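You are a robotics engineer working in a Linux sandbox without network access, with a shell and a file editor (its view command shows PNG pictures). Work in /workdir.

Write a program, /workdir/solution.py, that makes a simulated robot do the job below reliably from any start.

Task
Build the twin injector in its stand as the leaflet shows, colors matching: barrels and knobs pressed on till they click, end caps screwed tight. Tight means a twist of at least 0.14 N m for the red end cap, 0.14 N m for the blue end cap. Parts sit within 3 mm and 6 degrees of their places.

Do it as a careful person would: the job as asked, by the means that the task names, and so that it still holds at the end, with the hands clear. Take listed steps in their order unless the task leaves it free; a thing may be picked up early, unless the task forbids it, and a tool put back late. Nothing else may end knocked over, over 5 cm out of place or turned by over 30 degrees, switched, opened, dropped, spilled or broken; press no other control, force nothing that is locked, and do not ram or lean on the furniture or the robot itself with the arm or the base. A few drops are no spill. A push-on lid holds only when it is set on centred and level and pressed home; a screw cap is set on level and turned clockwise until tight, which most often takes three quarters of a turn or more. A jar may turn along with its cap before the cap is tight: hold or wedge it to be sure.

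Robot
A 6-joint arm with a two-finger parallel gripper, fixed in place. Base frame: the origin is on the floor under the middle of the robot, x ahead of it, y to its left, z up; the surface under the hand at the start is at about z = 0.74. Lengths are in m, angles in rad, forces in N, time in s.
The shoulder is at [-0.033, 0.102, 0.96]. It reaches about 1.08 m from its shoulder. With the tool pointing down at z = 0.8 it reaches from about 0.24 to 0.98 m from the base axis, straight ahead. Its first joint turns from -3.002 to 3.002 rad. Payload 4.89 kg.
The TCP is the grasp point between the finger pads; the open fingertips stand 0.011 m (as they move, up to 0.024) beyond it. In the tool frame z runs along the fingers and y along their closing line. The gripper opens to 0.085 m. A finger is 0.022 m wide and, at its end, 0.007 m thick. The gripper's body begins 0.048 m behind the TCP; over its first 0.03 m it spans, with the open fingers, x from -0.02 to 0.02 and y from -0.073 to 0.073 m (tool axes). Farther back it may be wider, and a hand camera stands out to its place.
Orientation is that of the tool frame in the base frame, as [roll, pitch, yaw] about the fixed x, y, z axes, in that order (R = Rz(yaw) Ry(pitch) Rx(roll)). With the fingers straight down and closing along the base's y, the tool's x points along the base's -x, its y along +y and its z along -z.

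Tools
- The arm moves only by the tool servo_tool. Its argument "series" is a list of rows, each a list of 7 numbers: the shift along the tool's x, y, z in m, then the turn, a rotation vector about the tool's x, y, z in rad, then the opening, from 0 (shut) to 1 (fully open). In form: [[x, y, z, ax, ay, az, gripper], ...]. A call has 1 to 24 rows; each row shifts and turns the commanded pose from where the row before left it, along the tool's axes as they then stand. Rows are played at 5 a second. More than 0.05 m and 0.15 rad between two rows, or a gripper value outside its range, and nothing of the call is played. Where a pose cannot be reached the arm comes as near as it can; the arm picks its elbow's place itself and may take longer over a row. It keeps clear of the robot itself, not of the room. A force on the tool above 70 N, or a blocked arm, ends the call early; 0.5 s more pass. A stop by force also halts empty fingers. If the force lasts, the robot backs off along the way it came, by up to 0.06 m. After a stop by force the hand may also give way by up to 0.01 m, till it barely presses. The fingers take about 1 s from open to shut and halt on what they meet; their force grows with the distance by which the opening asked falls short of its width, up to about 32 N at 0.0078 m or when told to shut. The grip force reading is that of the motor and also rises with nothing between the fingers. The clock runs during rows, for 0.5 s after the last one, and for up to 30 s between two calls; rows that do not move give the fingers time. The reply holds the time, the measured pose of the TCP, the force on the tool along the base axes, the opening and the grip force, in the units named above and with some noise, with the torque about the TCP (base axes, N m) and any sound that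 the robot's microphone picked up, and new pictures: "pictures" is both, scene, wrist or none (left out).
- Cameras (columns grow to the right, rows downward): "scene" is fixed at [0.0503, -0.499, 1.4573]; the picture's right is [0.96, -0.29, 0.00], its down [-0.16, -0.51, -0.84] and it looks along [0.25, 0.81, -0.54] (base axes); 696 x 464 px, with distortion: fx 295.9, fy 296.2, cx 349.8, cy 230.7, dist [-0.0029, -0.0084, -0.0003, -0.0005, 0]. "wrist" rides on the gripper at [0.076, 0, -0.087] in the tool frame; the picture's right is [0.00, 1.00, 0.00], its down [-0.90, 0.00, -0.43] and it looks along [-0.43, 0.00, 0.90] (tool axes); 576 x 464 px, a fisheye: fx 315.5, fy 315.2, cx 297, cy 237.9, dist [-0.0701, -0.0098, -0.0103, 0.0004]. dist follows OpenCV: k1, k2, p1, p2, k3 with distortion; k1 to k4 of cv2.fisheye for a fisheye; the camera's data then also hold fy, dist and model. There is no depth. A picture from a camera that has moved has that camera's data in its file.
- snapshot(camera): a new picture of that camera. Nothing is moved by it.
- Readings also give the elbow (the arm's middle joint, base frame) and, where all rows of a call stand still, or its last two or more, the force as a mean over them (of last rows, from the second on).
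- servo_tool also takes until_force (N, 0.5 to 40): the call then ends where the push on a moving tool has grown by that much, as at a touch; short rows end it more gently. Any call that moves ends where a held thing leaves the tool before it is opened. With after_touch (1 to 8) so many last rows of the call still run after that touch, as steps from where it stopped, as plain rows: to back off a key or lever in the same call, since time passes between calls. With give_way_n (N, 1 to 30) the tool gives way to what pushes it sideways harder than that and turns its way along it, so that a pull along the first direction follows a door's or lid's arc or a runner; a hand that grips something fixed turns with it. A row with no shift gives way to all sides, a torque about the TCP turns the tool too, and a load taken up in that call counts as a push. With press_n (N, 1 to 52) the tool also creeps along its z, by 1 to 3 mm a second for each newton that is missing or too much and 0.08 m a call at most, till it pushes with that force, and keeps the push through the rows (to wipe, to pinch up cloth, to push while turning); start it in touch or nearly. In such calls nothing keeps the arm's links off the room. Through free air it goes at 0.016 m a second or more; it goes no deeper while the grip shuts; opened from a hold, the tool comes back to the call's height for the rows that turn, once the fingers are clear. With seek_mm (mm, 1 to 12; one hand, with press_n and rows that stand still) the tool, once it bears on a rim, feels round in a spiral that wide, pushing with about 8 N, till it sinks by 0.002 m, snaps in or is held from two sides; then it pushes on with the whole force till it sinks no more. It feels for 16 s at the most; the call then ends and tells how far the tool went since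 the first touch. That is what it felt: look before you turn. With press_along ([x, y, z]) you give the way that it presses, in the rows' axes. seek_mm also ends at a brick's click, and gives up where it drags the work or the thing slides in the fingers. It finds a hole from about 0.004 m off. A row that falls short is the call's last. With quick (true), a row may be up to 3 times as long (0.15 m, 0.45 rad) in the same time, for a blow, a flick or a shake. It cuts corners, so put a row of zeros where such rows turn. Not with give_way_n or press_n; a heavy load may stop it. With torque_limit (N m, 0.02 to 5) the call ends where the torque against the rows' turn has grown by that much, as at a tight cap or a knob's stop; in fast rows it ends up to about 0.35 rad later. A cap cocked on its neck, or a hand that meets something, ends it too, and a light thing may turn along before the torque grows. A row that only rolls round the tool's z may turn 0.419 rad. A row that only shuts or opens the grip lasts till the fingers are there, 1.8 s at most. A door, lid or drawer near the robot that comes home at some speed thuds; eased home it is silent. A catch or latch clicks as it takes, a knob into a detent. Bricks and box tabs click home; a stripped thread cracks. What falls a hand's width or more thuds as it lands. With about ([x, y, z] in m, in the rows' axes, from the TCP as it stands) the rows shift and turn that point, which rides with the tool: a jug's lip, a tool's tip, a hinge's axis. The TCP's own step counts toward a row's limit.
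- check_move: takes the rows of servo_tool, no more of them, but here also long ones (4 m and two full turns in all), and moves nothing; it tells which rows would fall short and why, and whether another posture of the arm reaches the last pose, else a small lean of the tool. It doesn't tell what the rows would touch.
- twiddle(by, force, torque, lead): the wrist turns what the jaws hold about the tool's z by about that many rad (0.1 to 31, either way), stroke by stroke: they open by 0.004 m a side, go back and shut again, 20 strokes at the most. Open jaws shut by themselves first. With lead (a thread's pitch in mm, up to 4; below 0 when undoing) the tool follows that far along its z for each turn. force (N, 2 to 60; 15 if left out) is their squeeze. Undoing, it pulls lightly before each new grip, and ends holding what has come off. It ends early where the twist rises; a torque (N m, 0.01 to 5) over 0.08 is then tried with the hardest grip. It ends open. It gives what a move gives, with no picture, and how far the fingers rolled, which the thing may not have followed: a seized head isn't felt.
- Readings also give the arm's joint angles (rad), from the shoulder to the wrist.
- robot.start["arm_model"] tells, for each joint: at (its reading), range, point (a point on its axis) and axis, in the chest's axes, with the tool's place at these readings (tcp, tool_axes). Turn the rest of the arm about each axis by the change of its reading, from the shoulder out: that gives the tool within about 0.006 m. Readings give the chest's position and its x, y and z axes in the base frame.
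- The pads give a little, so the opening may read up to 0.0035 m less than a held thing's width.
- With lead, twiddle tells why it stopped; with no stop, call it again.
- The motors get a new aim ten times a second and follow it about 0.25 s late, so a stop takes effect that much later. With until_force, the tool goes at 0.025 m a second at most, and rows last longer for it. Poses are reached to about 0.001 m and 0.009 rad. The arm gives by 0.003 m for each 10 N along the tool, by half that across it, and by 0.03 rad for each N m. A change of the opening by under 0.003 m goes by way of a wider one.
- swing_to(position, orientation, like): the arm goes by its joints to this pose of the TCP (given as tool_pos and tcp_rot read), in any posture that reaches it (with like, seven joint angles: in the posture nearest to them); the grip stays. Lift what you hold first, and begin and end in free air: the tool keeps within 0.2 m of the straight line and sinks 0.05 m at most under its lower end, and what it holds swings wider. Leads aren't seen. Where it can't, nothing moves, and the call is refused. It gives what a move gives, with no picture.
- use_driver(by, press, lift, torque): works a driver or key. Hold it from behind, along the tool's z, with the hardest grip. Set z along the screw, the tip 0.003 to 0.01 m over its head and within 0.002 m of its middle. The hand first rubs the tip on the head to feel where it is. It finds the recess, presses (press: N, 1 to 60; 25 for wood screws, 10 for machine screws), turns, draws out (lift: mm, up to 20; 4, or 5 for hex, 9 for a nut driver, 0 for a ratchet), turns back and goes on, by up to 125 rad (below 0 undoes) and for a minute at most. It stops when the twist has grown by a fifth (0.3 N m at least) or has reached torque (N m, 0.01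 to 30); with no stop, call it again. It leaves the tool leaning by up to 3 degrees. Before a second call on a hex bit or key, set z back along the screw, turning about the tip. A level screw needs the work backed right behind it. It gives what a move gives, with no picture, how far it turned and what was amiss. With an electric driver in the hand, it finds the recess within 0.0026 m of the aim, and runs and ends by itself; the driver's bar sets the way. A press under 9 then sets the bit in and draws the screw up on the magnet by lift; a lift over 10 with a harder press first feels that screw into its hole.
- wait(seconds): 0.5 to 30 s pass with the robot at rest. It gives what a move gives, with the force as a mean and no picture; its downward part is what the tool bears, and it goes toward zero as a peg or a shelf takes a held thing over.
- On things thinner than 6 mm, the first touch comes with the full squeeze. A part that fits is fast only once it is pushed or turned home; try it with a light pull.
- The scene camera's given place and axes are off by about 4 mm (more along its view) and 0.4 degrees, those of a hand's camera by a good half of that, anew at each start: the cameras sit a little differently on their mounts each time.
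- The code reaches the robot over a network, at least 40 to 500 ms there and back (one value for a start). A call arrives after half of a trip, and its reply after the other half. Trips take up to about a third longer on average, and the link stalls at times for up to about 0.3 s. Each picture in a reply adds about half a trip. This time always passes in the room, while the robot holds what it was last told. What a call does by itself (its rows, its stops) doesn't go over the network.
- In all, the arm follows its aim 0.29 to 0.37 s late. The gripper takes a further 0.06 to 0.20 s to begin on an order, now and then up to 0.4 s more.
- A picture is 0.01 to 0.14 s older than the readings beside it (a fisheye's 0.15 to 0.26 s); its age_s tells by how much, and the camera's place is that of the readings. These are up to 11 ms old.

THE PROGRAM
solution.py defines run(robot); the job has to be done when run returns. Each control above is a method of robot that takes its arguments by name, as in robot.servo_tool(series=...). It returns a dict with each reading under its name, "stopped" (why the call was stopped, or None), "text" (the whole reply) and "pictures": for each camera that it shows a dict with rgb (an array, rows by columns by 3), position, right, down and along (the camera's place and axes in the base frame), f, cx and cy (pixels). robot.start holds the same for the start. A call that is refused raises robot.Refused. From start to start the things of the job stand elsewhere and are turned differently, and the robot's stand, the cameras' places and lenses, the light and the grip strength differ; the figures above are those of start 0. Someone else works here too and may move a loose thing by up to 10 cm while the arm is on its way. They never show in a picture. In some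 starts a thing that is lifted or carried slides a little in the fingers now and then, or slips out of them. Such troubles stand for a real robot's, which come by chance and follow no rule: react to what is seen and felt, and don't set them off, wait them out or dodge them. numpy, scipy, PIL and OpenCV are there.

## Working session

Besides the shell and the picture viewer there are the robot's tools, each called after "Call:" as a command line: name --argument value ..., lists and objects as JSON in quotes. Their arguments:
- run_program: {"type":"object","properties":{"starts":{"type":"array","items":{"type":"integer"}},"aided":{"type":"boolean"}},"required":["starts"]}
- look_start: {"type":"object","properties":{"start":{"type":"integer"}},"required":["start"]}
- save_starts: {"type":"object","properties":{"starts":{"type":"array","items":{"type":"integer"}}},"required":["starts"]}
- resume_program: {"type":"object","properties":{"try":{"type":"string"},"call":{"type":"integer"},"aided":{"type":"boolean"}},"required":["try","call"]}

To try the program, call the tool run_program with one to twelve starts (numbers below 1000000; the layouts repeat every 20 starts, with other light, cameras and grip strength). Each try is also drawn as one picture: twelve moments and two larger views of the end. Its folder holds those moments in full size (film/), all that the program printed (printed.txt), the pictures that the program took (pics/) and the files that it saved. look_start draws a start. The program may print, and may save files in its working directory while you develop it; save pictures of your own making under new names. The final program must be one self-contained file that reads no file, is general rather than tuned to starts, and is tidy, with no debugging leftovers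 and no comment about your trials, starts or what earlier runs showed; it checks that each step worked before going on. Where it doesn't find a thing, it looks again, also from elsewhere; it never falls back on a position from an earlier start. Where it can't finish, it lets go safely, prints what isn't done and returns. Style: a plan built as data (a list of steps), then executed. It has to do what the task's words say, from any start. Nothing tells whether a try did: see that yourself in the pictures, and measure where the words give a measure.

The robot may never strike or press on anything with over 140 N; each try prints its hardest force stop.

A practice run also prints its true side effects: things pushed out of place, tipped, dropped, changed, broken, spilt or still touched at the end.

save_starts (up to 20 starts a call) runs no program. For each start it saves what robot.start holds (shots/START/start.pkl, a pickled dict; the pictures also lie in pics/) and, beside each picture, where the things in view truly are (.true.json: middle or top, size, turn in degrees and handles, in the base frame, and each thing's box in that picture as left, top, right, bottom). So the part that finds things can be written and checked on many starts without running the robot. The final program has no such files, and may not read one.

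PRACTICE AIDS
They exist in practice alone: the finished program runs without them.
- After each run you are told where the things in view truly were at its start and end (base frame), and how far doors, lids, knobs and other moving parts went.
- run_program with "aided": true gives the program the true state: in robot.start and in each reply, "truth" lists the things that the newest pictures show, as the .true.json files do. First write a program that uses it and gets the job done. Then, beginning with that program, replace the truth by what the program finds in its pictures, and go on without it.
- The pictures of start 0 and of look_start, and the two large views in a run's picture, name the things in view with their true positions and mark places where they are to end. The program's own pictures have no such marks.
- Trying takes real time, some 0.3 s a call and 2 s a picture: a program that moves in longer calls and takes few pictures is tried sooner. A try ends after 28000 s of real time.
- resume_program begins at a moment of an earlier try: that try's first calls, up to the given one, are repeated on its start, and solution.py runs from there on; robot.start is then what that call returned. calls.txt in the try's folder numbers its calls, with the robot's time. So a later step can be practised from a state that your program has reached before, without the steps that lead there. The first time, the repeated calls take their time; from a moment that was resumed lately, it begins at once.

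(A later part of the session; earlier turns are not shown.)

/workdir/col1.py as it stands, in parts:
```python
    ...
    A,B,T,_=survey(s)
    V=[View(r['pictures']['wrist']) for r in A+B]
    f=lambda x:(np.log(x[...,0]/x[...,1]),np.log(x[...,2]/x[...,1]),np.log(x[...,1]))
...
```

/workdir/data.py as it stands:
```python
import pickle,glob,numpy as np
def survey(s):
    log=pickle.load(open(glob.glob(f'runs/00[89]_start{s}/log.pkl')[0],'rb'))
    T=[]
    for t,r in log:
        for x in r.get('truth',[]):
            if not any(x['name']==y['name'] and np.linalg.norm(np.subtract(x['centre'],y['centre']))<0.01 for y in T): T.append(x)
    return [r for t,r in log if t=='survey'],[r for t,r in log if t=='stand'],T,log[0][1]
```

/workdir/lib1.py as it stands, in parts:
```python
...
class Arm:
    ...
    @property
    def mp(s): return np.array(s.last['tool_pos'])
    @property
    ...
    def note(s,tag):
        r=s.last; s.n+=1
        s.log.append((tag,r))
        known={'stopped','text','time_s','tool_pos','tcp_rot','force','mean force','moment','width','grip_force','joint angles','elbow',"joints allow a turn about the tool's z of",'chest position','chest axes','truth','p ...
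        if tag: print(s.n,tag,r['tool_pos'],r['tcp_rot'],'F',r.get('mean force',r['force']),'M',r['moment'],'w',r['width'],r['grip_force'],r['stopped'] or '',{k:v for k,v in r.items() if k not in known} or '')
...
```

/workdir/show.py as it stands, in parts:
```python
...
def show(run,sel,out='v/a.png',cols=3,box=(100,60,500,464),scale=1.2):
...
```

```bash
mkdir -p /workdir/src; cd /workdir; cat > src/10_geometry.py <<'E'
import itertools
from dataclasses import dataclass, field

import cv2
import numpy as np
from scipy import ndimage
from scipy.optimize import least_squares
from scipy.spatial.transform import Rotation

MM = 1e-3
BENCH = 0.74
X, Y, Z = np.eye(3)


# ---------------------------------------------------------------- poses (4 x 4 matrices)

def pose(p=(0, 0, 0), R=np.eye(3)):
    T = np.eye(4)
    T[:3, :3], T[:3, 3] = R, p
    return T


def rot(vector):
    return Rotation.from_rotvec(vector).as_matrix()


def rotvec(R):
    return Rotation.from_matrix(R).as_rotvec()


def inv(T):
    return pose(-T[:3, :3].T @ T[:3, 3], T[:3, :3].T)


def apply(T, points):
    return np.asarray(points, float) @ T[:3, :3].T + T[:3, 3]


def shifted(T, by):
    return pose(T[:3, 3] + by, T[:3, :3])


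def turned(T, vector, about):
    """T after a turn by a rotation vector about a point."""
    R = rot(vector)
    return pose(about + R @ (T[:3, 3] - about), R @ T[:3, :3])


def unit(v):
    return v / (np.linalg.norm(v, axis=-1, keepdims=True) + 1e-12)


def wrap(angle):
    return (angle + np.pi) % (2 * np.pi) - np.pi


def heading(v):
    return np.arctan2(v[1], v[0])


def slant(T):
    """The angle between a pose's z and the vertical."""
    return np.arccos(np.clip(T[2, 2], -1, 1))


def hand_axes(yaw, lean=0.0):
    """Fingers down, the camera looking toward yaw, the fingers leaning that way by lean."""
    return rot(yaw * Z) @ rot(-lean * Y) @ np.diag([-1.0, 1.0, -1.0])


# ---------------------------------------------------------------- solids

RED, BLUE, GOLD, DARK, STEEL, WOOD, HOLE, CHROME, ELSE, HIDDEN = range(10)


def span(a, b, n):
    return np.linspace(a, b, max(2, int(np.ceil(n)) + 1))


class Box:
    """A box from corner lo to corner hi, in mm."""

    def __init__(self, color, lo, hi):
        self.color = color
        self.lo, self.hi = np.minimum(lo, hi) * MM, np.maximum(lo, hi) * MM

    def cast(self, eye, rays):
        """How far along each ray it is hit (inf: not at all)."""
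        step = 1 / np.where(np.abs(rays) < 1e-9, 1e-9, rays)
        a, b = (self.lo - eye) * step, (self.hi - eye) * step
        near, far = np.minimum(a, b).max(-1), np.maximum(a, b).min(-1)
        return np.where((near <= far) & (near > 0), near, np.inf)

    def edges(self, eye, step):
        """Points and tangents along what may show as its outline."""
        for axis in range(3):
            if self.hi[axis] - self.lo[axis] > 3 * step:
                along = span(self.lo[axis] + step, self.hi[axis] - step, (self.hi - self.lo)[axis] / step - 2)
                others = [i for i in range(3) if i != axis]
                for corner in itertools.product(*zip(self.lo[others], self.hi[others])):
                    points = np.zeros((len(along), 3))
                    points[:, axis], points[:, others] = along, corner
                    yield points, np.tile(np.eye(3)[axis], (len(along), 1))

    def skin(self, step):
        """Points that fill it."""
        axes = [span(a, b, (b - a) / step) for a, b in zip(self.lo, self.hi)]
        return np.stack(np.meshgrid(*axes), -1).reshape(-1, 3)


class Drum:
    """A cylinder or cone along z at x, from height z0 and radius r0 to z1 and r1, in mm."""

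    def __init__(self, color, z0, z1, r0, r1=None, x=0.0):
        self.color = color
        self.z, self.r = np.array([z0, z1]) * MM, np.array([r0, r0 if r1 is None else r1]) * MM
        self.centre = x * MM * X

    def cast(self, eye, rays):
        o = np.broadcast_to(eye - self.centre, rays.shape)
        slope = (self.r[1] - self.r[0]) / (self.z[1] - self.z[0])
        r, dr = self.r[0] + slope * (o[:, 2] - self.z[0]), slope * rays[:, 2]
        a = (rays[:, :2] ** 2).sum(1) - dr ** 2
        b = (o[:, :2] * rays[:, :2]).sum(1) - r * dr
        c = (o[:, :2] ** 2).sum(1) - r ** 2
        best = np.full(len(rays), np.inf)
        with np.errstate(invalid="ignore", divide="ignore"):
            t = (-b - np.sqrt(b * b - a * c)) / a
            z = o[:, 2] + t * rays[:, 2]
            best = np.where((t > 0) & (z >= self.z[0]) & (z <= self.z[1]), t, best)
            for z, radius in zip(self.z, self.r):
                t = (z - o[:, 2]) / rays[:, 2]
                inside = ((o[:, :2] + t[:, None] * rays[:, :2]) ** 2).sum(1) <= radius ** 2
                best = np.where(inside & (t > 0) & (t < best), t, best)
        return best

    def ring(self, z, radius, step):
        a = span(0, 2 * np.pi, max(8, 2 * np.pi * radius / step))[:-1]
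        out = np.stack([np.cos(a), np.sin(a), 0 * a], 1)
        return self.centre + z * Z + radius * out, np.cross(Z, out)

    def edges(self, eye, step):
        length = self.z[1] - self.z[0]
        yield self.ring(self.z[1], self.r[1], step)
        if length > MM:
            yield self.ring(self.z[0], self.r[0], step)
        o = eye - self.centre
        distance = np.hypot(o[0], o[1])
        if length > 3 * step and distance > 1.05 * self.r.max():
            share = span(0, 1, length / step)[1:-1, None]
            for side in (-1, 1):
                out = rot((heading(o) + side * np.arccos(self.r.mean() / distance)) * Z)[:, 0]
                a, b = (self.centre + z * Z + r * out for z, r in zip(self.z, self.r))
                yield a + share * (b - a), np.tile(unit(b - a), (len(share), 1))

    def skin(self, step):
        shares = span(0, 1, (self.z[1] - self.z[0]) / step)
        rings = [self.ring(z, r, step)[0] for z, r in zip(np.interp(shares, [0, 1], self.z),
                                                          np.interp(shares, [0, 1], self.r))]
        return np.concatenate(rings + [self.ring(self.z[1], self.r[1] / 2, step)[0]])


class Shape:
    """A part's solids, with its origin in the middle of its underside."""

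    def __init__(self, *solids):
        self.solids = solids
        self.skin = np.concatenate([s.skin(6 * MM) for s in solids])
        self.middle = (self.skin.min(0) + self.skin.max(0)) / 2

    def cast(self, eye, rays):
        """The distance and the color that each ray meets (ELSE where it misses)."""
        distances = np.stack([s.cast(eye, rays) for s in self.solids])
        colors = np.array([s.color for s in self.solids])[distances.argmin(0)]
        nearest = distances.min(0)
        return nearest, np.where(np.isfinite(nearest), colors, ELSE)

    def edges(self, eye, step):
        points, tangents = zip(*(e for s in self.solids for e in s.edges(eye, step)))
        return np.concatenate(points), np.concatenate(tangents)
E
cat > src/20_shapes.py <<'E'


# ---------------------------------------------------------------- the parts and the hand

PITCH = 36
SIDES = {"red": (RED, -1), "blue": (BLUE, 1)}

STAND = Shape(
    Box(DARK, (-85, -55, 0), (85, 55, 8)),
    *(Box(color, (38 * s, -50, 8), (66 * s, -32, 8.1)) for color, s in SIDES.values()),
    *(Box(DARK, (40 * s, -28, 8), (65 * s, 28, 52)) for _, s in SIDES.values()))

BLOCK = Shape(
    Drum(CHROME, 0, 20, 7),
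    Box(STEEL, (-59, -22, 20), (59, 22, 48)),
    *(Drum(color, 48, 48.05, 20.5, x=PITCH * s) for color, s in SIDES.values()),
    *(Drum(STEEL, 48.05, 48.1, 12.5, x=PITCH * s) for _, s in SIDES.values()),
    *(Box(color, (28 * s, -22.05, 35), (44 * s, 22.05, 44)) for color, s in SIDES.values()))

BARRELS = {side: Shape(Drum(color, 0, 16, 10), Drum(color, 16, 107, 19), Drum(color, 107, 119, 18.6),
                       Drum(HOLE, 119, 119.05, 16))
           for side, (color, _) in SIDES.items()}

CAPS = {side: Shape(Drum(color, 0, 18, 23), Drum(HOLE, 18, 18.05, 5.5)) for side, (color, _) in SIDES.items()}

PLUNGER = Shape(Drum(CHROME, 0, 12, 14.5), Drum(STEEL, 12, 14, 14.5), Drum(CHROME, 14, 133, 4), Drum(CHROME, 133, 155, 3))

YOKE = Shape(Box(GOLD, (-56, -12, 0), (56, 12, 12)),
             *(Drum(HOLE, 12, 12.05, 3.6, x=PITCH * s) for s in (-1, 1)))

KNOB = Shape(Drum(DARK, 0, 9, 11.5, 14), Drum(DARK, 9, 16, 14, 13), Drum(DARK, 16, 21, 13, 8), Drum(DARK, 21, 23, 8, 2))


def fingertip(width):
    """How far beyond the TCP the fingers end at an opening."""
    return np.sqrt(0.0571 ** 2 - (width / 2 - 0.0049) ** 2) - 0.032


def finger_boxes(width):
    """The fingers, their links and the palm at an opening, in the tool frame."""
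    w, tip = width / 2 / MM, fingertip(width) / MM
    boxes = [Box(DARK, (-20, -28, -95), (20, 28, -48))]
    for s in (-1, 1):
        boxes += [Box(DARK, (-11, s * w, tip - 38), (11, s * (w + 7), tip)),
                  Box(DARK, (-8, s * w, tip - 38), (8, s * (w + 12), tip - 18)),
                  Box(DARK, (-14, s * (w + 1), tip - 56), (14, s * (w + 24), tip - 37))]
        for share in np.linspace(0, 1, 6):
            y, z = (w + 8) * (1 - share) + 13 * share, (tip - 50) * (1 - share) - 82 * share
            boxes.append(Box(DARK, (-20, s * (y - 6), z - 6), (20, s * (y + 6), z + 6)))
            y, z = (w + 24) * (1 - share) + (52 + w / 4) * share, (tip - 44) * (1 - share) + (-66 - w / 2) * share
            boxes.append(Box(DARK, (-14, s * (y - 8), z - 7), (14, s * (y + 7), z + 7)))
    return boxes


HAND_BODY = [Drum(DARK, -300, -92, 40), Box(DARK, (-58, -22, -120), (-35, 22, -76)),
             Box(DARK, (35, -8, -122), (70, 8, -95)), Box(DARK, (62, -15, -114), (100, 15, -78))]
E
cat > src/30_vision.py <<'E'


# ---------------------------------------------------------------- pictures

def soft(x, lo, hi):
    """0 at lo, rising evenly to 1 at hi."""
    return np.clip((x - lo) / (hi - lo), 0, 1)


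def chroma(rgb):
    logs = np.log(rgb.astype(np.float32) + 8)
    return logs[..., 0] - logs[..., 1], logs[..., 2] - logs[..., 1], logs[..., 1]


def sample(image, uv, mode=cv2.INTER_LINEAR):
    """The image's values at pixel places (zero outside it)."""
    flat = np.asarray(uv, np.float32).reshape(-1, 2)
    padded = np.pad(flat, ((0, -len(flat) % 1024), (0, 0))).reshape(-1, 1024, 2)
    values = cv2.remap(image, padded, None, mode)
    return values.reshape(-1, *image.shape[2:])[:len(flat)].reshape(*uv.shape[:-1], *image.shape[2:])


@dataclass
class Optics:
    """What is learnt about the hand camera: its mount's error and the bench's color in it."""
    mount: np.ndarray = field(default_factory=lambda: np.zeros(6))
    wood: np.ndarray = field(default_factory=lambda: np.array([0.27, -0.43]))

    def learn_color(self, replies):
        a, b, light = chroma(np.stack([r["pictures"]["wrist"]["rgb"][:280:4, ::4] for r in replies]))
        woody = (a > 0.08) & (a < 0.6) & (b < -0.2) & (b > -0.9) & (light > 4.0)
        if woody.sum() > 500:
            self.wood = np.array([np.median(a[woody]), np.median(b[woody])])


def tool_pose(reply):
    return pose(reply["tool_pos"], Rotation.from_euler("xyz", reply["tcp_rot"]).as_matrix())


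class View:
    """One picture of the hand camera."""

    def __init__(self, reply, optics):
        picture = reply["pictures"]["wrist"]
        self.tool, self.width, self.rgb = tool_pose(reply), reply["width"], picture["rgb"]
        axes = np.stack([picture["right"], picture["down"], picture["along"]], 1)
        self.given = pose(picture["position"], Rotation.from_matrix(axes).as_matrix())
        self.focal, self.centre = np.array([picture["f"], picture["fy"]]), np.array([picture["cx"], picture["cy"]])
        self.lens = np.r_[picture["dist"][:4][::-1], 1.0]
        self.mount(optics.mount)
        self.classify(optics.wood)
        self.clear = self.unhidden()

    def mount(self, error):
        T = self.given @ pose(error[:3], rot(error[3:6]))
        self.eye, self.axes = T[:3, 3], T[:3, :3]

    def classify(self, wood):
        """self.odds[row, column, color]: how well a pixel fits each color."""
        a, b, light = chroma(cv2.GaussianBlur(self.rgb.astype(np.float32), (0, 0), 0.6))
        a, b = a - wood[0], b - wood[1]
        woody = soft(np.abs(a - 0.03), 0.26, 0.16) * soft(b, 0.25, 0.15) * soft(b, -0.4, -0.25)
        lit = (woody > 0.9) & (light > 3.9)
        light = light - (np.median(light[lit]) if lit.sum() > 3000 else 4.95)
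        blue = soft(b - a, 0.9, 1.25)
        red = soft(a + 0.6 * b, 0.25, 0.5) * soft(a, 0.05, 0.25)
        neutral = soft(b - a, 0.25, 0.5) * (1 - blue) * soft(a, 0.05, -0.08)
        odds = np.ones(a.shape + (HIDDEN,), np.float32)
        odds[..., RED], odds[..., BLUE], odds[..., WOOD] = red, blue, woody * soft(light, -1.3, -0.8)
        odds[..., GOLD] = soft(b + 0.8 * a, -0.17, -0.33)
        odds[..., DARK] = neutral * soft(light, -0.1, -0.5)
        odds[..., STEEL] = neutral * soft(light, -0.85, -0.45)
        odds[..., HOLE] = soft(light, -0.2, -0.8)
        self.odds = odds.astype(np.float16)

    def unhidden(self):
        """The pixels inside the lens's circle that the fingers leave free."""
        mask = np.zeros(self.rgb.shape[:2], np.uint8)
        cv2.circle(mask, tuple(int(c) for c in self.centre), int(self.focal[0] * 0.93), 1, -1)
        for box in finger_boxes(self.width):
            uv = self.project(apply(self.tool, box.skin(10 * MM)))
            uv = uv[np.abs(uv - self.centre).max(1) < 600]
            if len(uv) > 2:
                cv2.fillConvexPoly(mask, cv2.convexHull(np.round(uv).astype(np.int32)), 0)
        return cv2.erode(mask, np.ones((5, 5), np.uint8), borderValue=0)

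    def project(self, points):
        q = (points - self.eye) @ self.axes
        radius = np.hypot(q[..., 0], q[..., 1]) + 1e-12
        angle = np.arctan2(radius, q[..., 2])
        bent = np.where(angle < 1.3, angle * np.polyval(self.lens, angle * angle), 9.0)
        return q[..., :2] * (bent / radius)[..., None] * self.focal + self.centre

    def rays(self, uv):
        m = (uv - self.centre) / self.focal
        bent = np.linalg.norm(m, axis=-1) + 1e-12
        angle = bent
        for _ in range(8):
            angle = bent / np.polyval(self.lens, np.minimum(angle * angle, 1.7))
        return np.concatenate([m * (np.sin(angle) / bent)[..., None], np.cos(angle)[..., None]], -1) @ self.axes.T

    def on_level(self, uv, z):
        rays = self.rays(uv)
        return self.eye + rays * ((z - self.eye[2]) / rays[..., 2])[..., None]

    def sees(self, points):
        return sample(self.clear, self.project(points), cv2.INTER_NEAREST) > 0

    def odds_at(self, uv):
        column = np.clip(np.round(uv[..., 0]).astype(int), 0, self.odds.shape[1] - 1)
        row = np.clip(np.round(uv[..., 1]).astype(int), 0, self.odds.shape[0] - 1)
        return self.odds[row, column].astype(np.float32)


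# ---------------------------------------------------------------- the camera's mount, from the bench's grain

def grain_matches(views, centre):
    """Rows (view, view, pixel, pixel) for spots of the bench's grain that two views show."""
    ticks = np.arange(-0.36, 0.36, MM)
    plane = np.stack(np.meshgrid(centre[0] + ticks, centre[1] + ticks, [BENCH]), -1)[:, :, 0]
    flats = []
    for view in views:
        uv = view.project(plane).astype(np.float32)
        bare = (view.odds[..., WOOD] > 0.8).astype(np.uint8) * view.clear
        bare = cv2.remap(bare, uv, None, cv2.INTER_NEAREST) * (unit(view.eye - plane)[..., 2] > 0.62)
        tone = np.log(cv2.remap(view.rgb[..., 1].astype(np.float32), uv, None, cv2.INTER_CUBIC).clip(0) + 8)
        tone = cv2.GaussianBlur(tone, (0, 0), 1.0) - cv2.GaussianBlur(tone, (0, 0), 4.0)
        flats.append((np.clip(128 + 1500 * tone, 0, 255).astype(np.uint8),
                      cv2.erode(bare.astype(np.uint8), np.ones((29, 29), np.uint8), borderValue=0)))
    rows = []
    for i, j in itertools.combinations(range(len(views)), 2):
        (first, bare_first), (second, bare_second) = flats[i], flats[j]
        both = bare_first & bare_second
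        spots = cv2.goodFeaturesToTrack(first, 80, 0.03, 16, mask=both, blockSize=13) if both.sum() > 2000 else None
        if spots is None:
            continue
        found, ok, _ = cv2.calcOpticalFlowPyrLK(first, second, spots, None, winSize=(23, 23), maxLevel=2)
        for a, b in zip(spots[ok > 0], found[ok > 0]):
            if np.linalg.norm(a - b) < 12:
                patches = [cv2.getRectSubPix(image, (23, 23), tuple(map(float, p))).ravel()
                           for image, p in ((first, a), (second, b))]
                if np.corrcoef(*patches)[0, 1] > 0.75:
                    rows.append([i, j, *views[i].project(plane[0, 0] + np.r_[a, 0] * MM),
                                 *views[j].project(plane[0, 0] + np.r_[b, 0] * MM)])
    return np.array(rows).reshape(-1, 6)


def calibrate(views, centre):
    """The mount's error that makes the views agree on the bench's grain, and the number of spots that fit."""
    rows = grain_matches(views, centre)

    def misses(x):
        points, pixels = np.zeros((len(rows), 3)), np.zeros((len(rows), 2))
        for k, view in enumerate(views):
            view.mount(x[:6] * MM)
            points[rows[:, 0] == k] = view.on_level(rows[rows[:, 0] == k, 2:4], BENCH + x[6] * MM)
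        for k, view in enumerate(views):
            pixels[rows[:, 1] == k] = view.project(points[rows[:, 1] == k])
        return np.r_[(pixels - rows[:, 4:]).ravel(), x * 0.05]

    result = least_squares(misses, np.zeros(7), loss="soft_l1", f_scale=0.3)
    result = least_squares(misses, result.x, loss="cauchy", f_scale=0.4)
    good = (np.abs(misses(result.x)[:-7]).reshape(-1, 2).max(1) < 0.8).sum()
    return result.x * MM, good


# ---------------------------------------------------------------- fitting a shape to edges

@dataclass
class Fit:
    pose: np.ndarray
    support: float
    count: int


class Trace:
    """A shape's outline in one view, with the picture's edges across each of its points."""

    def __init__(self, shape, T, view, reach, others):
        local = inv(T)
        eye = apply(local, view.eye)
        pixel = np.linalg.norm(eye - shape.middle) / view.focal[0]
        points, tangents = shape.edges(eye, max(2.5 * pixel, 1.0 * MM))
        world = apply(T, points)
        uv = view.project(world)
        along = view.project(apply(T, points + 1e-4 * tangents)) - uv
        normal = unit(along)[:, ::-1] * [1, -1]
        distance = np.linalg.norm(points - eye, axis=1)
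        sides = [shape.cast(eye, view.rays(uv + s * 0.4 * normal) @ T[:3, :3]) for s in (-1, 1)]
        colors = np.stack([color for _, color in sides], 1)
        keep = (colors[:, 0] != colors[:, 1]) & (np.minimum(sides[0][0], sides[1][0]) > distance - 8 * MM)
        keep &= np.linalg.norm(along, axis=1) > 0.2e-4 / pixel
        for s in (-2, 2):
            keep &= sample(view.clear, uv + s * normal, cv2.INTER_NEAREST) > 0
        for other, where in others:
            rays = unit(world - view.eye) @ where[:3, :3]
            keep &= other.cast(apply(inv(where), view.eye), rays)[0] > distance - 2 * MM
        self.view, self.points, self.normal, self.colors = view, points[keep], normal[keep], colors[keep]
        self.uv = uv[keep]
        self.offsets = np.arange(-reach, reach + 0.1, 0.5)
        if len(self.points):
            self.search(reach)

    def search(self, reach):
        """self.merit: how much each offset looks like the edge; self.exact: that edge's exact offset."""
        wide = np.arange(-reach - 2.5, reach + 2.6, 0.5)
        line = self.uv[:, None] + wide[:, None] * self.normal[:, None]
        sideways = self.normal[:, None, ::-1] * [1, -1]
        image = self.view.rgb.astype(np.float32)
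        profile = sum(sample(image, line + s * sideways, cv2.INTER_CUBIC) for s in (-0.8, 0, 0.8)) / 3
        slope = np.linalg.norm(ndimage.gaussian_filter1d(profile, 1.3, axis=1, order=1), axis=2) * 2
        before, here, after = slope[:, 4:-6], slope[:, 5:-5], slope[:, 6:-4]
        peak = (here >= before) & (here > after)
        self.exact = self.offsets + peak * 0.25 * (after - before) / np.maximum(2 * here - before - after, 1e-6)
        odds = self.view.odds_at(line)
        rows = np.arange(len(line))
        first, second = odds[rows, :, self.colors[:, 0]], odds[rows, :, self.colors[:, 1]]
        match = first[:, 1:-9] * second[:, 9:-1]
        for own, other, beyond in ((0, 1, first[:, 9:-1]), (1, 0, second[:, 1:-9])):
            plain = (self.colors[:, other] == ELSE) & (self.colors[:, own] != CHROME)
            match[plain] *= 1 - 0.7 * beyond[plain]
        free = sample(self.view.clear, line[:, 5:-5], cv2.INTER_NEAREST)
        self.merit = peak * free * match * here / (here + 12) * soft(here, 2, 5)

    def jacobian(self, T, pivot):
        """Pixels across the outline for each shift and each turn about the pivot."""
        world = apply(T, self.points)
        pull = np.stack([((self.view.project(world + 1e-5 * e) - self.uv) * self.normal).sum(1) / 1e-5
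                         for e in np.eye(3)], 1)
        return np.hstack([pull, np.cross(world - pivot, pull)])


def fit(shape, T, views, sigma, others=(), reaches=(10, 5, 3), pivot=None, axes=np.eye(3)):
    """The pose near T at which the shape's outline lies on the views' edges.

    sigma: how far T may be off, in shifts along the axes and turns about them at the pivot (a point of the shape).
    """
    pivot = shape.middle if pivot is None else pivot
    frame = np.kron(np.eye(2), axes) * sigma
    total = np.zeros(6)
    for reach in reaches:
        traces = [t for t in (Trace(shape, T, view, reach, others) for view in views) if len(t.points)]
        if not traces:
            return Fit(T, 0.0, 0)
        about = apply(T, pivot)
        J = np.concatenate([t.jacobian(T, about) for t in traces]) @ frame
        merit, exact = np.concatenate([t.merit for t in traces]), np.concatenate([t.exact for t in traces])
        rows, step = np.arange(len(J)), np.zeros(6)
        for spread in np.geomspace(reach, max(0.5, reach / 5), 8):
            liking = merit / (1 + ((exact - (J @ step)[:, None]) / spread) ** 2) ** 2
            best = liking.argmax(1)
            weight = liking[rows, best]
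            step = np.linalg.solve(J.T @ (J * weight[:, None]) + np.eye(6), J.T @ (weight * exact[rows, best]) - total)
        total += step
        move = frame @ step
        T = shifted(turned(T, move[3:], about), move[:3])
    met = (np.abs(exact[rows, best] - J @ step) < 1.0) * soft(merit[rows, best], 0.05, 0.3)
    return Fit(T, float(met.mean()), len(met))
E
cat > dev.py <<'E'
import glob,pickle,numpy as np,time,sys
from PIL import Image,ImageDraw
from data import survey
np.set_printoptions(precision=2,suppress=True,linewidth=200)
for _f in sorted(glob.glob('/workdir/src/[0-9]*.py')): exec(compile(open(_f).read(),_f,'exec'),globals())
def overlay(view,items,centre=None,half=70,scale=3,label='',mask=False):
    if centre is None: centre=view.project(apply(items[0][1],items[0][0].middle))
    x0,y0=int(centre[0]-half),int(centre[1]-half)
    rgb=view.rgb.copy()
    if mask: rgb[(view.clear-cv2.erode(view.clear,np.ones((3,3),np.uint8)))>0]=(0,255,255)
    im=Image.fromarray(rgb).crop((x0,y0,x0+2*half,y0+2*half)).resize((int(2*half*scale),)*2,Image.BICUBIC);d=ImageDraw.Draw(im)
    for sh,T in items:
        t=Trace(sh,T,view,2,())
        for k,u in enumerate(t.uv):
            ok=(t.merit[k]*(np.abs(t.exact[k])<1)).max()>0.15
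            x,y=(u[0]-x0+.5)*scale-.5,(u[1]-y0+.5)*scale-.5
            d.rectangle([x-.5,y-.5,x+.5,y+.5],fill=(0,255,0) if ok else (255,0,255))
    d.text((2,2),label,fill=(255,255,255))
    return im
def stack(ims,out='v/a.png',W=1700):
    x=y=h=0;pos=[]
    for im in ims:
        if x+im.width>W: x=0;y+=h;h=0
        pos.append((x,y));x+=im.width+2;h=max(h,im.height+2)
    O=Image.new('RGB',(W,y+h))
    for im,p in zip(ims,pos): O.paste(im,p)
    O.save(out)
E
cat > t_cal.py <<'E'
from dev import *
out={}
for s in range(20):
    A,B,T,_=survey(s); o=Optics(); o.learn_color(A)
    t=time.time();V=[View(r,o) for r in A+B]; t1=time.time()
    c=[x['centre'] for x in T if x['name']=='injector stand'][0]
    x,n=calibrate(V,c); out[s]=x
    print(s,x*1e3,n,round(t1-t,1),round(time.time()-t1,1))
pickle.dump(out,open('cal.pkl','wb'))
E
python3 t_cal.py
```

```text
0 [ 1.59  1.42 -2.07  3.57 -1.58 -1.92 -1.12] 2460 0.7 4.3
1 [ 3.23 -1.75  6.16 -2.1   0.77 -1.2  -1.57] 2327 0.7 4.6
2 [ 1.61  2.47 -0.2   2.26 -3.17 -1.86 -0.45] 2252 0.7 4.1
3 [ 2.85  1.65 -1.15  2.56  3.21 -3.35 -0.91] 2529 0.9 5.1
4 [ 1.28 -1.2   6.58 -1.57  0.27 -0.1  -1.25] 1692 0.8 5.0
5 [ 2.2   1.69 -1.44  5.07 -6.36 -1.62 -0.85] 1890 0.8 5.1
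6 [ 3.78  2.97 -3.97  0.29  0.67  1.19  0.82] 1822 0.9 6.2
7 [ 2.51  1.79 -4.83  2.18 -5.02 -0.03 -0.97] 2076 0.9 5.4
8 [ 1.09  2.66  0.67  4.1  -3.54  0.09 -0.71] 2543 0.8 6.0
9 [ 0.57  4.81 -2.35  0.28  1.01  2.05 -0.34] 2295 1.0 6.2
10 [-0.19 -1.01 -4.7   0.52  0.82  2.13 -0.86] 2193 0.9 5.6
11 [ 1.38 -0.47  1.99 -4.43  0.53 -6.36 -0.86] 2071 0.7 4.6
12 [-0.14 -0.4   3.79 -5.26 -0.21  4.87 -1.49] 1170 0.6 3.5
13 [-0.23  1.95 -1.33  2.53  0.6  -1.35 -1.  ] 2132 0.7 4.4
14 [ 0.05  0.68 -0.85  0.97  0.03  2.14 -1.08] 2808 0.7 5.1
15 [ 1.56 -0.53 -2.81 -1.4   2.93 -0.96 -0.4 ] 1890 0.9 5.1
16 [ 2.    0.2  -0.44  3.06 -3.21 -0.82 -0.94] 2879 0.7 4.7
17 [ 3.68  1.53  3.15 -1.81  3.57 -3.18 -0.89] 2253 0.7 4.4
18 [-0.19 -0.69 -2.23  0.29  1.84 -3.44  0.12] 2603 0.6 4.2
19 [ 0.9   1.87 -2.91  4.18 -1.53  3.29 -0.57] 2102 0.7 3.5
```

```bash
cd /workdir && ls && cat src/10_geometry.py src/20_shapes.py
```

```text
cal.pkl
cal1.py
cam.py
col1.py
data.py
dev.py
dump.py
ex1.py
lib0.py
lib1.py
meas.py
mont.py
pics
runs
shots
show.py
solution.py
src
start0
t_cal.py
v
import itertools
from dataclasses import dataclass, field

import cv2
import numpy as np
from scipy import ndimage
from scipy.optimize import least_squares
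from scipy.spatial.transform import Rotation

MM = 1e-3
BENCH = 0.74
X, Y, Z = np.eye(3)


# ---------------------------------------------------------------- poses (4 x 4 matrices)

def pose(p=(0, 0, 0), R=np.eye(3)):
    T = np.eye(4)
    T[:3, :3], T[:3, 3] = R, p
    return T


def rot(vector):
    return Rotation.from_rotvec(vector).as_matrix()


def rotvec(R):
    return Rotation.from_matrix(R).as_rotvec()


def inv(T):
    return pose(-T[:3, :3].T @ T[:3, 3], T[:3, :3].T)


def apply(T, points):
    return np.asarray(points, float) @ T[:3, :3].T + T[:3, 3]


def shifted(T, by):
    return pose(T[:3, 3] + by, T[:3, :3])


def turned(T, vector, about):
    """T after a turn by a rotation vector about a point."""
    R = rot(vector)
    return pose(about + R @ (T[:3, 3] - about), R @ T[:3, :3])


def unit(v):
    return v / (np.linalg.norm(v, axis=-1, keepdims=True) + 1e-12)


def wrap(angle):
    return (angle + np.pi) % (2 * np.pi) - np.pi


def heading(v):
    return np.arctan2(v[1], v[0])


def slant(T):
    """The angle between a pose's z and the vertical."""
    return np.arccos(np.clip(T[2, 2], -1, 1))


def hand_axes(yaw, lean=0.0):
    """Fingers down, the camera looking toward yaw, the fingers leaning that way by lean."""
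    return rot(yaw * Z) @ rot(-lean * Y) @ np.diag([-1.0, 1.0, -1.0])


# ---------------------------------------------------------------- solids

RED, BLUE, GOLD, DARK, STEEL, WOOD, HOLE, CHROME, ELSE, HIDDEN = range(10)


def span(a, b, n):
    return np.linspace(a, b, max(2, int(np.ceil(n)) + 1))


class Box:
    """A box from corner lo to corner hi, in mm."""

    def __init__(self, color, lo, hi):
        self.color = color
        self.lo, self.hi = np.minimum(lo, hi) * MM, np.maximum(lo, hi) * MM

    def cast(self, eye, rays):
        """How far along each ray it is hit (inf: not at all)."""
        step = 1 / np.where(np.abs(rays) < 1e-9, 1e-9, rays)
        a, b = (self.lo - eye) * step, (self.hi - eye) * step
        near, far = np.minimum(a, b).max(-1), np.maximum(a, b).min(-1)
        return np.where((near <= far) & (near > 0), near, np.inf)

    def edges(self, eye, step):
        """Points and tangents along what may show as its outline."""
        for axis in range(3):
            if self.hi[axis] - self.lo[axis] > 3 * step:
                along = span(self.lo[axis] + step, self.hi[axis] - step, (self.hi - self.lo)[axis] / step - 2)
                others = [i for i in range(3) if i != axis]
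                for corner in itertools.product(*zip(self.lo[others], self.hi[others])):
                    points = np.zeros((len(along), 3))
                    points[:, axis], points[:, others] = along, corner
                    yield points, np.tile(np.eye(3)[axis], (len(along), 1))

    def skin(self, step):
        """Points that fill it."""
        axes = [span(a, b, (b - a) / step) for a, b in zip(self.lo, self.hi)]
        return np.stack(np.meshgrid(*axes), -1).reshape(-1, 3)


class Drum:
    """A cylinder or cone along z at x, from height z0 and radius r0 to z1 and r1, in mm."""

    def __init__(self, color, z0, z1, r0, r1=None, x=0.0):
        self.color = color
        self.z, self.r = np.array([z0, z1]) * MM, np.array([r0, r0 if r1 is None else r1]) * MM
        self.centre = x * MM * X

    def cast(self, eye, rays):
        o = np.broadcast_to(eye - self.centre, rays.shape)
        slope = (self.r[1] - self.r[0]) / (self.z[1] - self.z[0])
        r, dr = self.r[0] + slope * (o[:, 2] - self.z[0]), slope * rays[:, 2]
        a = (rays[:, :2] ** 2).sum(1) - dr ** 2
        b = (o[:, :2] * rays[:, :2]).sum(1) - r * dr
        c = (o[:, :2] ** 2).sum(1) - r ** 2
        best = np.full(len(rays), np.inf)
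        with np.errstate(invalid="ignore", divide="ignore"):
            t = (-b - np.sqrt(b * b - a * c)) / a
            z = o[:, 2] + t * rays[:, 2]
            best = np.where((t > 0) & (z >= self.z[0]) & (z <= self.z[1]), t, best)
            for z, radius in zip(self.z, self.r):
                t = (z - o[:, 2]) / rays[:, 2]
                inside = ((o[:, :2] + t[:, None] * rays[:, :2]) ** 2).sum(1) <= radius ** 2
                best = np.where(inside & (t > 0) & (t < best), t, best)
        return best

    def ring(self, z, radius, step):
        a = span(0, 2 * np.pi, max(8, 2 * np.pi * radius / step))[:-1]
        out = np.stack([np.cos(a), np.sin(a), 0 * a], 1)
        return self.centre + z * Z + radius * out, np.cross(Z, out)

    def edges(self, eye, step):
        length = self.z[1] - self.z[0]
        yield self.ring(self.z[1], self.r[1], step)
        if length > MM:
            yield self.ring(self.z[0], self.r[0], step)
        o = eye - self.centre
        distance = np.hypot(o[0], o[1])
        if length > 3 * step and distance > 1.05 * self.r.max():
            share = span(0, 1, length / step)[1:-1, None]
            for side in (-1, 1):
                out = rot((heading(o) + side * np.arccos(self.r.mean() / distance)) * Z)[:, 0]
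                a, b = (self.centre + z * Z + r * out for z, r in zip(self.z, self.r))
                yield a + share * (b - a), np.tile(unit(b - a), (len(share), 1))

    def skin(self, step):
        shares = span(0, 1, (self.z[1] - self.z[0]) / step)
        rings = [self.ring(z, r, step)[0] for z, r in zip(np.interp(shares, [0, 1], self.z),
                                                          np.interp(shares, [0, 1], self.r))]
        return np.concatenate(rings + [self.ring(self.z[1], self.r[1] / 2, step)[0]])


class Shape:
    """A part's solids, with its origin in the middle of its underside."""

    def __init__(self, *solids):
        self.solids = solids
        self.skin = np.concatenate([s.skin(6 * MM) for s in solids])
        self.middle = (self.skin.min(0) + self.skin.max(0)) / 2

    def cast(self, eye, rays):
        """The distance and the color that each ray meets (ELSE where it misses)."""
        distances = np.stack([s.cast(eye, rays) for s in self.solids])
        colors = np.array([s.color for s in self.solids])[distances.argmin(0)]
        nearest = distances.min(0)
        return nearest, np.where(np.isfinite(nearest), colors, ELSE)

    def edges(self, eye, step):
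        points, tangents = zip(*(e for s in self.solids for e in s.edges(eye, step)))
        return np.concatenate(points), np.concatenate(tangents)


# ---------------------------------------------------------------- the parts and the hand

PITCH = 36
SIDES = {"red": (RED, -1), "blue": (BLUE, 1)}

STAND = Shape(
    Box(DARK, (-85, -55, 0), (85, 55, 8)),
    *(Box(color, (38 * s, -50, 8), (66 * s, -32, 8.1)) for color, s in SIDES.values()),
    *(Box(DARK, (40 * s, -28, 8), (65 * s, 28, 52)) for _, s in SIDES.values()))

BLOCK = Shape(
    Drum(CHROME, 0, 20, 7),
    Box(STEEL, (-59, -22, 20), (59, 22, 48)),
    *(Drum(color, 48, 48.05, 20.5, x=PITCH * s) for color, s in SIDES.values()),
    *(Drum(STEEL, 48.05, 48.1, 12.5, x=PITCH * s) for _, s in SIDES.values()),
    *(Box(color, (28 * s, -22.05, 35), (44 * s, 22.05, 44)) for color, s in SIDES.values()))

BARRELS = {side: Shape(Drum(color, 0, 16, 10), Drum(color, 16, 107, 19), Drum(color, 107, 119, 18.6),
                       Drum(HOLE, 119, 119.05, 16))
           for side, (color, _) in SIDES.items()}

CAPS = {side: Shape(Drum(color, 0, 18, 23), Drum(HOLE, 18, 18.05, 5.5)) for side, (color, _) in SIDES.items()}

PLUNGER = Shape(Drum(CHROME, 0, 12, 14.5), Drum(STEEL, 12, 14, 14.5), Drum(CHROME, 14, 133, 4), Drum(CHROME, 133, 155, 3))

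YOKE = Shape(Box(GOLD, (-56, -12, 0), (56, 12, 12)),
             *(Drum(HOLE, 12, 12.05, 3.6, x=PITCH * s) for s in (-1, 1)))

KNOB = Shape(Drum(DARK, 0, 9, 11.5, 14), Drum(DARK, 9, 16, 14, 13), Drum(DARK, 16, 21, 13, 8), Drum(DARK, 21, 23, 8, 2))


def fingertip(width):
    """How far beyond the TCP the fingers end at an opening."""
    return np.sqrt(0.0571 ** 2 - (width / 2 - 0.0049) ** 2) - 0.032


def finger_boxes(width):
    """The fingers, their links and the palm at an opening, in the tool frame."""
    w, tip = width / 2 / MM, fingertip(width) / MM
    boxes = [Box(DARK, (-20, -28, -95), (20, 28, -48))]
    for s in (-1, 1):
        boxes += [Box(DARK, (-11, s * w, tip - 38), (11, s * (w + 7), tip)),
                  Box(DARK, (-8, s * w, tip - 38), (8, s * (w + 12), tip - 18)),
                  Box(DARK, (-14, s * (w + 1), tip - 56), (14, s * (w + 24), tip - 37))]
        for share in np.linspace(0, 1, 6):
            y, z = (w + 8) * (1 - share) + 13 * share, (tip - 50) * (1 - share) - 82 * share
            boxes.append(Box(DARK, (-20, s * (y - 6), z - 6), (20, s * (y + 6), z + 6)))
            y, z = (w + 24) * (1 - share) + (52 + w / 4) * share, (tip - 44) * (1 - share) + (-66 - w / 2) * share
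            boxes.append(Box(DARK, (-14, s * (y - 8), z - 7), (14, s * (y + 7), z + 7)))
    return boxes


HAND_BODY = [Drum(DARK, -300, -92, 40), Box(DARK, (-58, -22, -120), (-35, 22, -76)),
             Box(DARK, (35, -8, -122), (70, 8, -95)), Box(DARK, (62, -15, -114), (100, 15, -78))]
```

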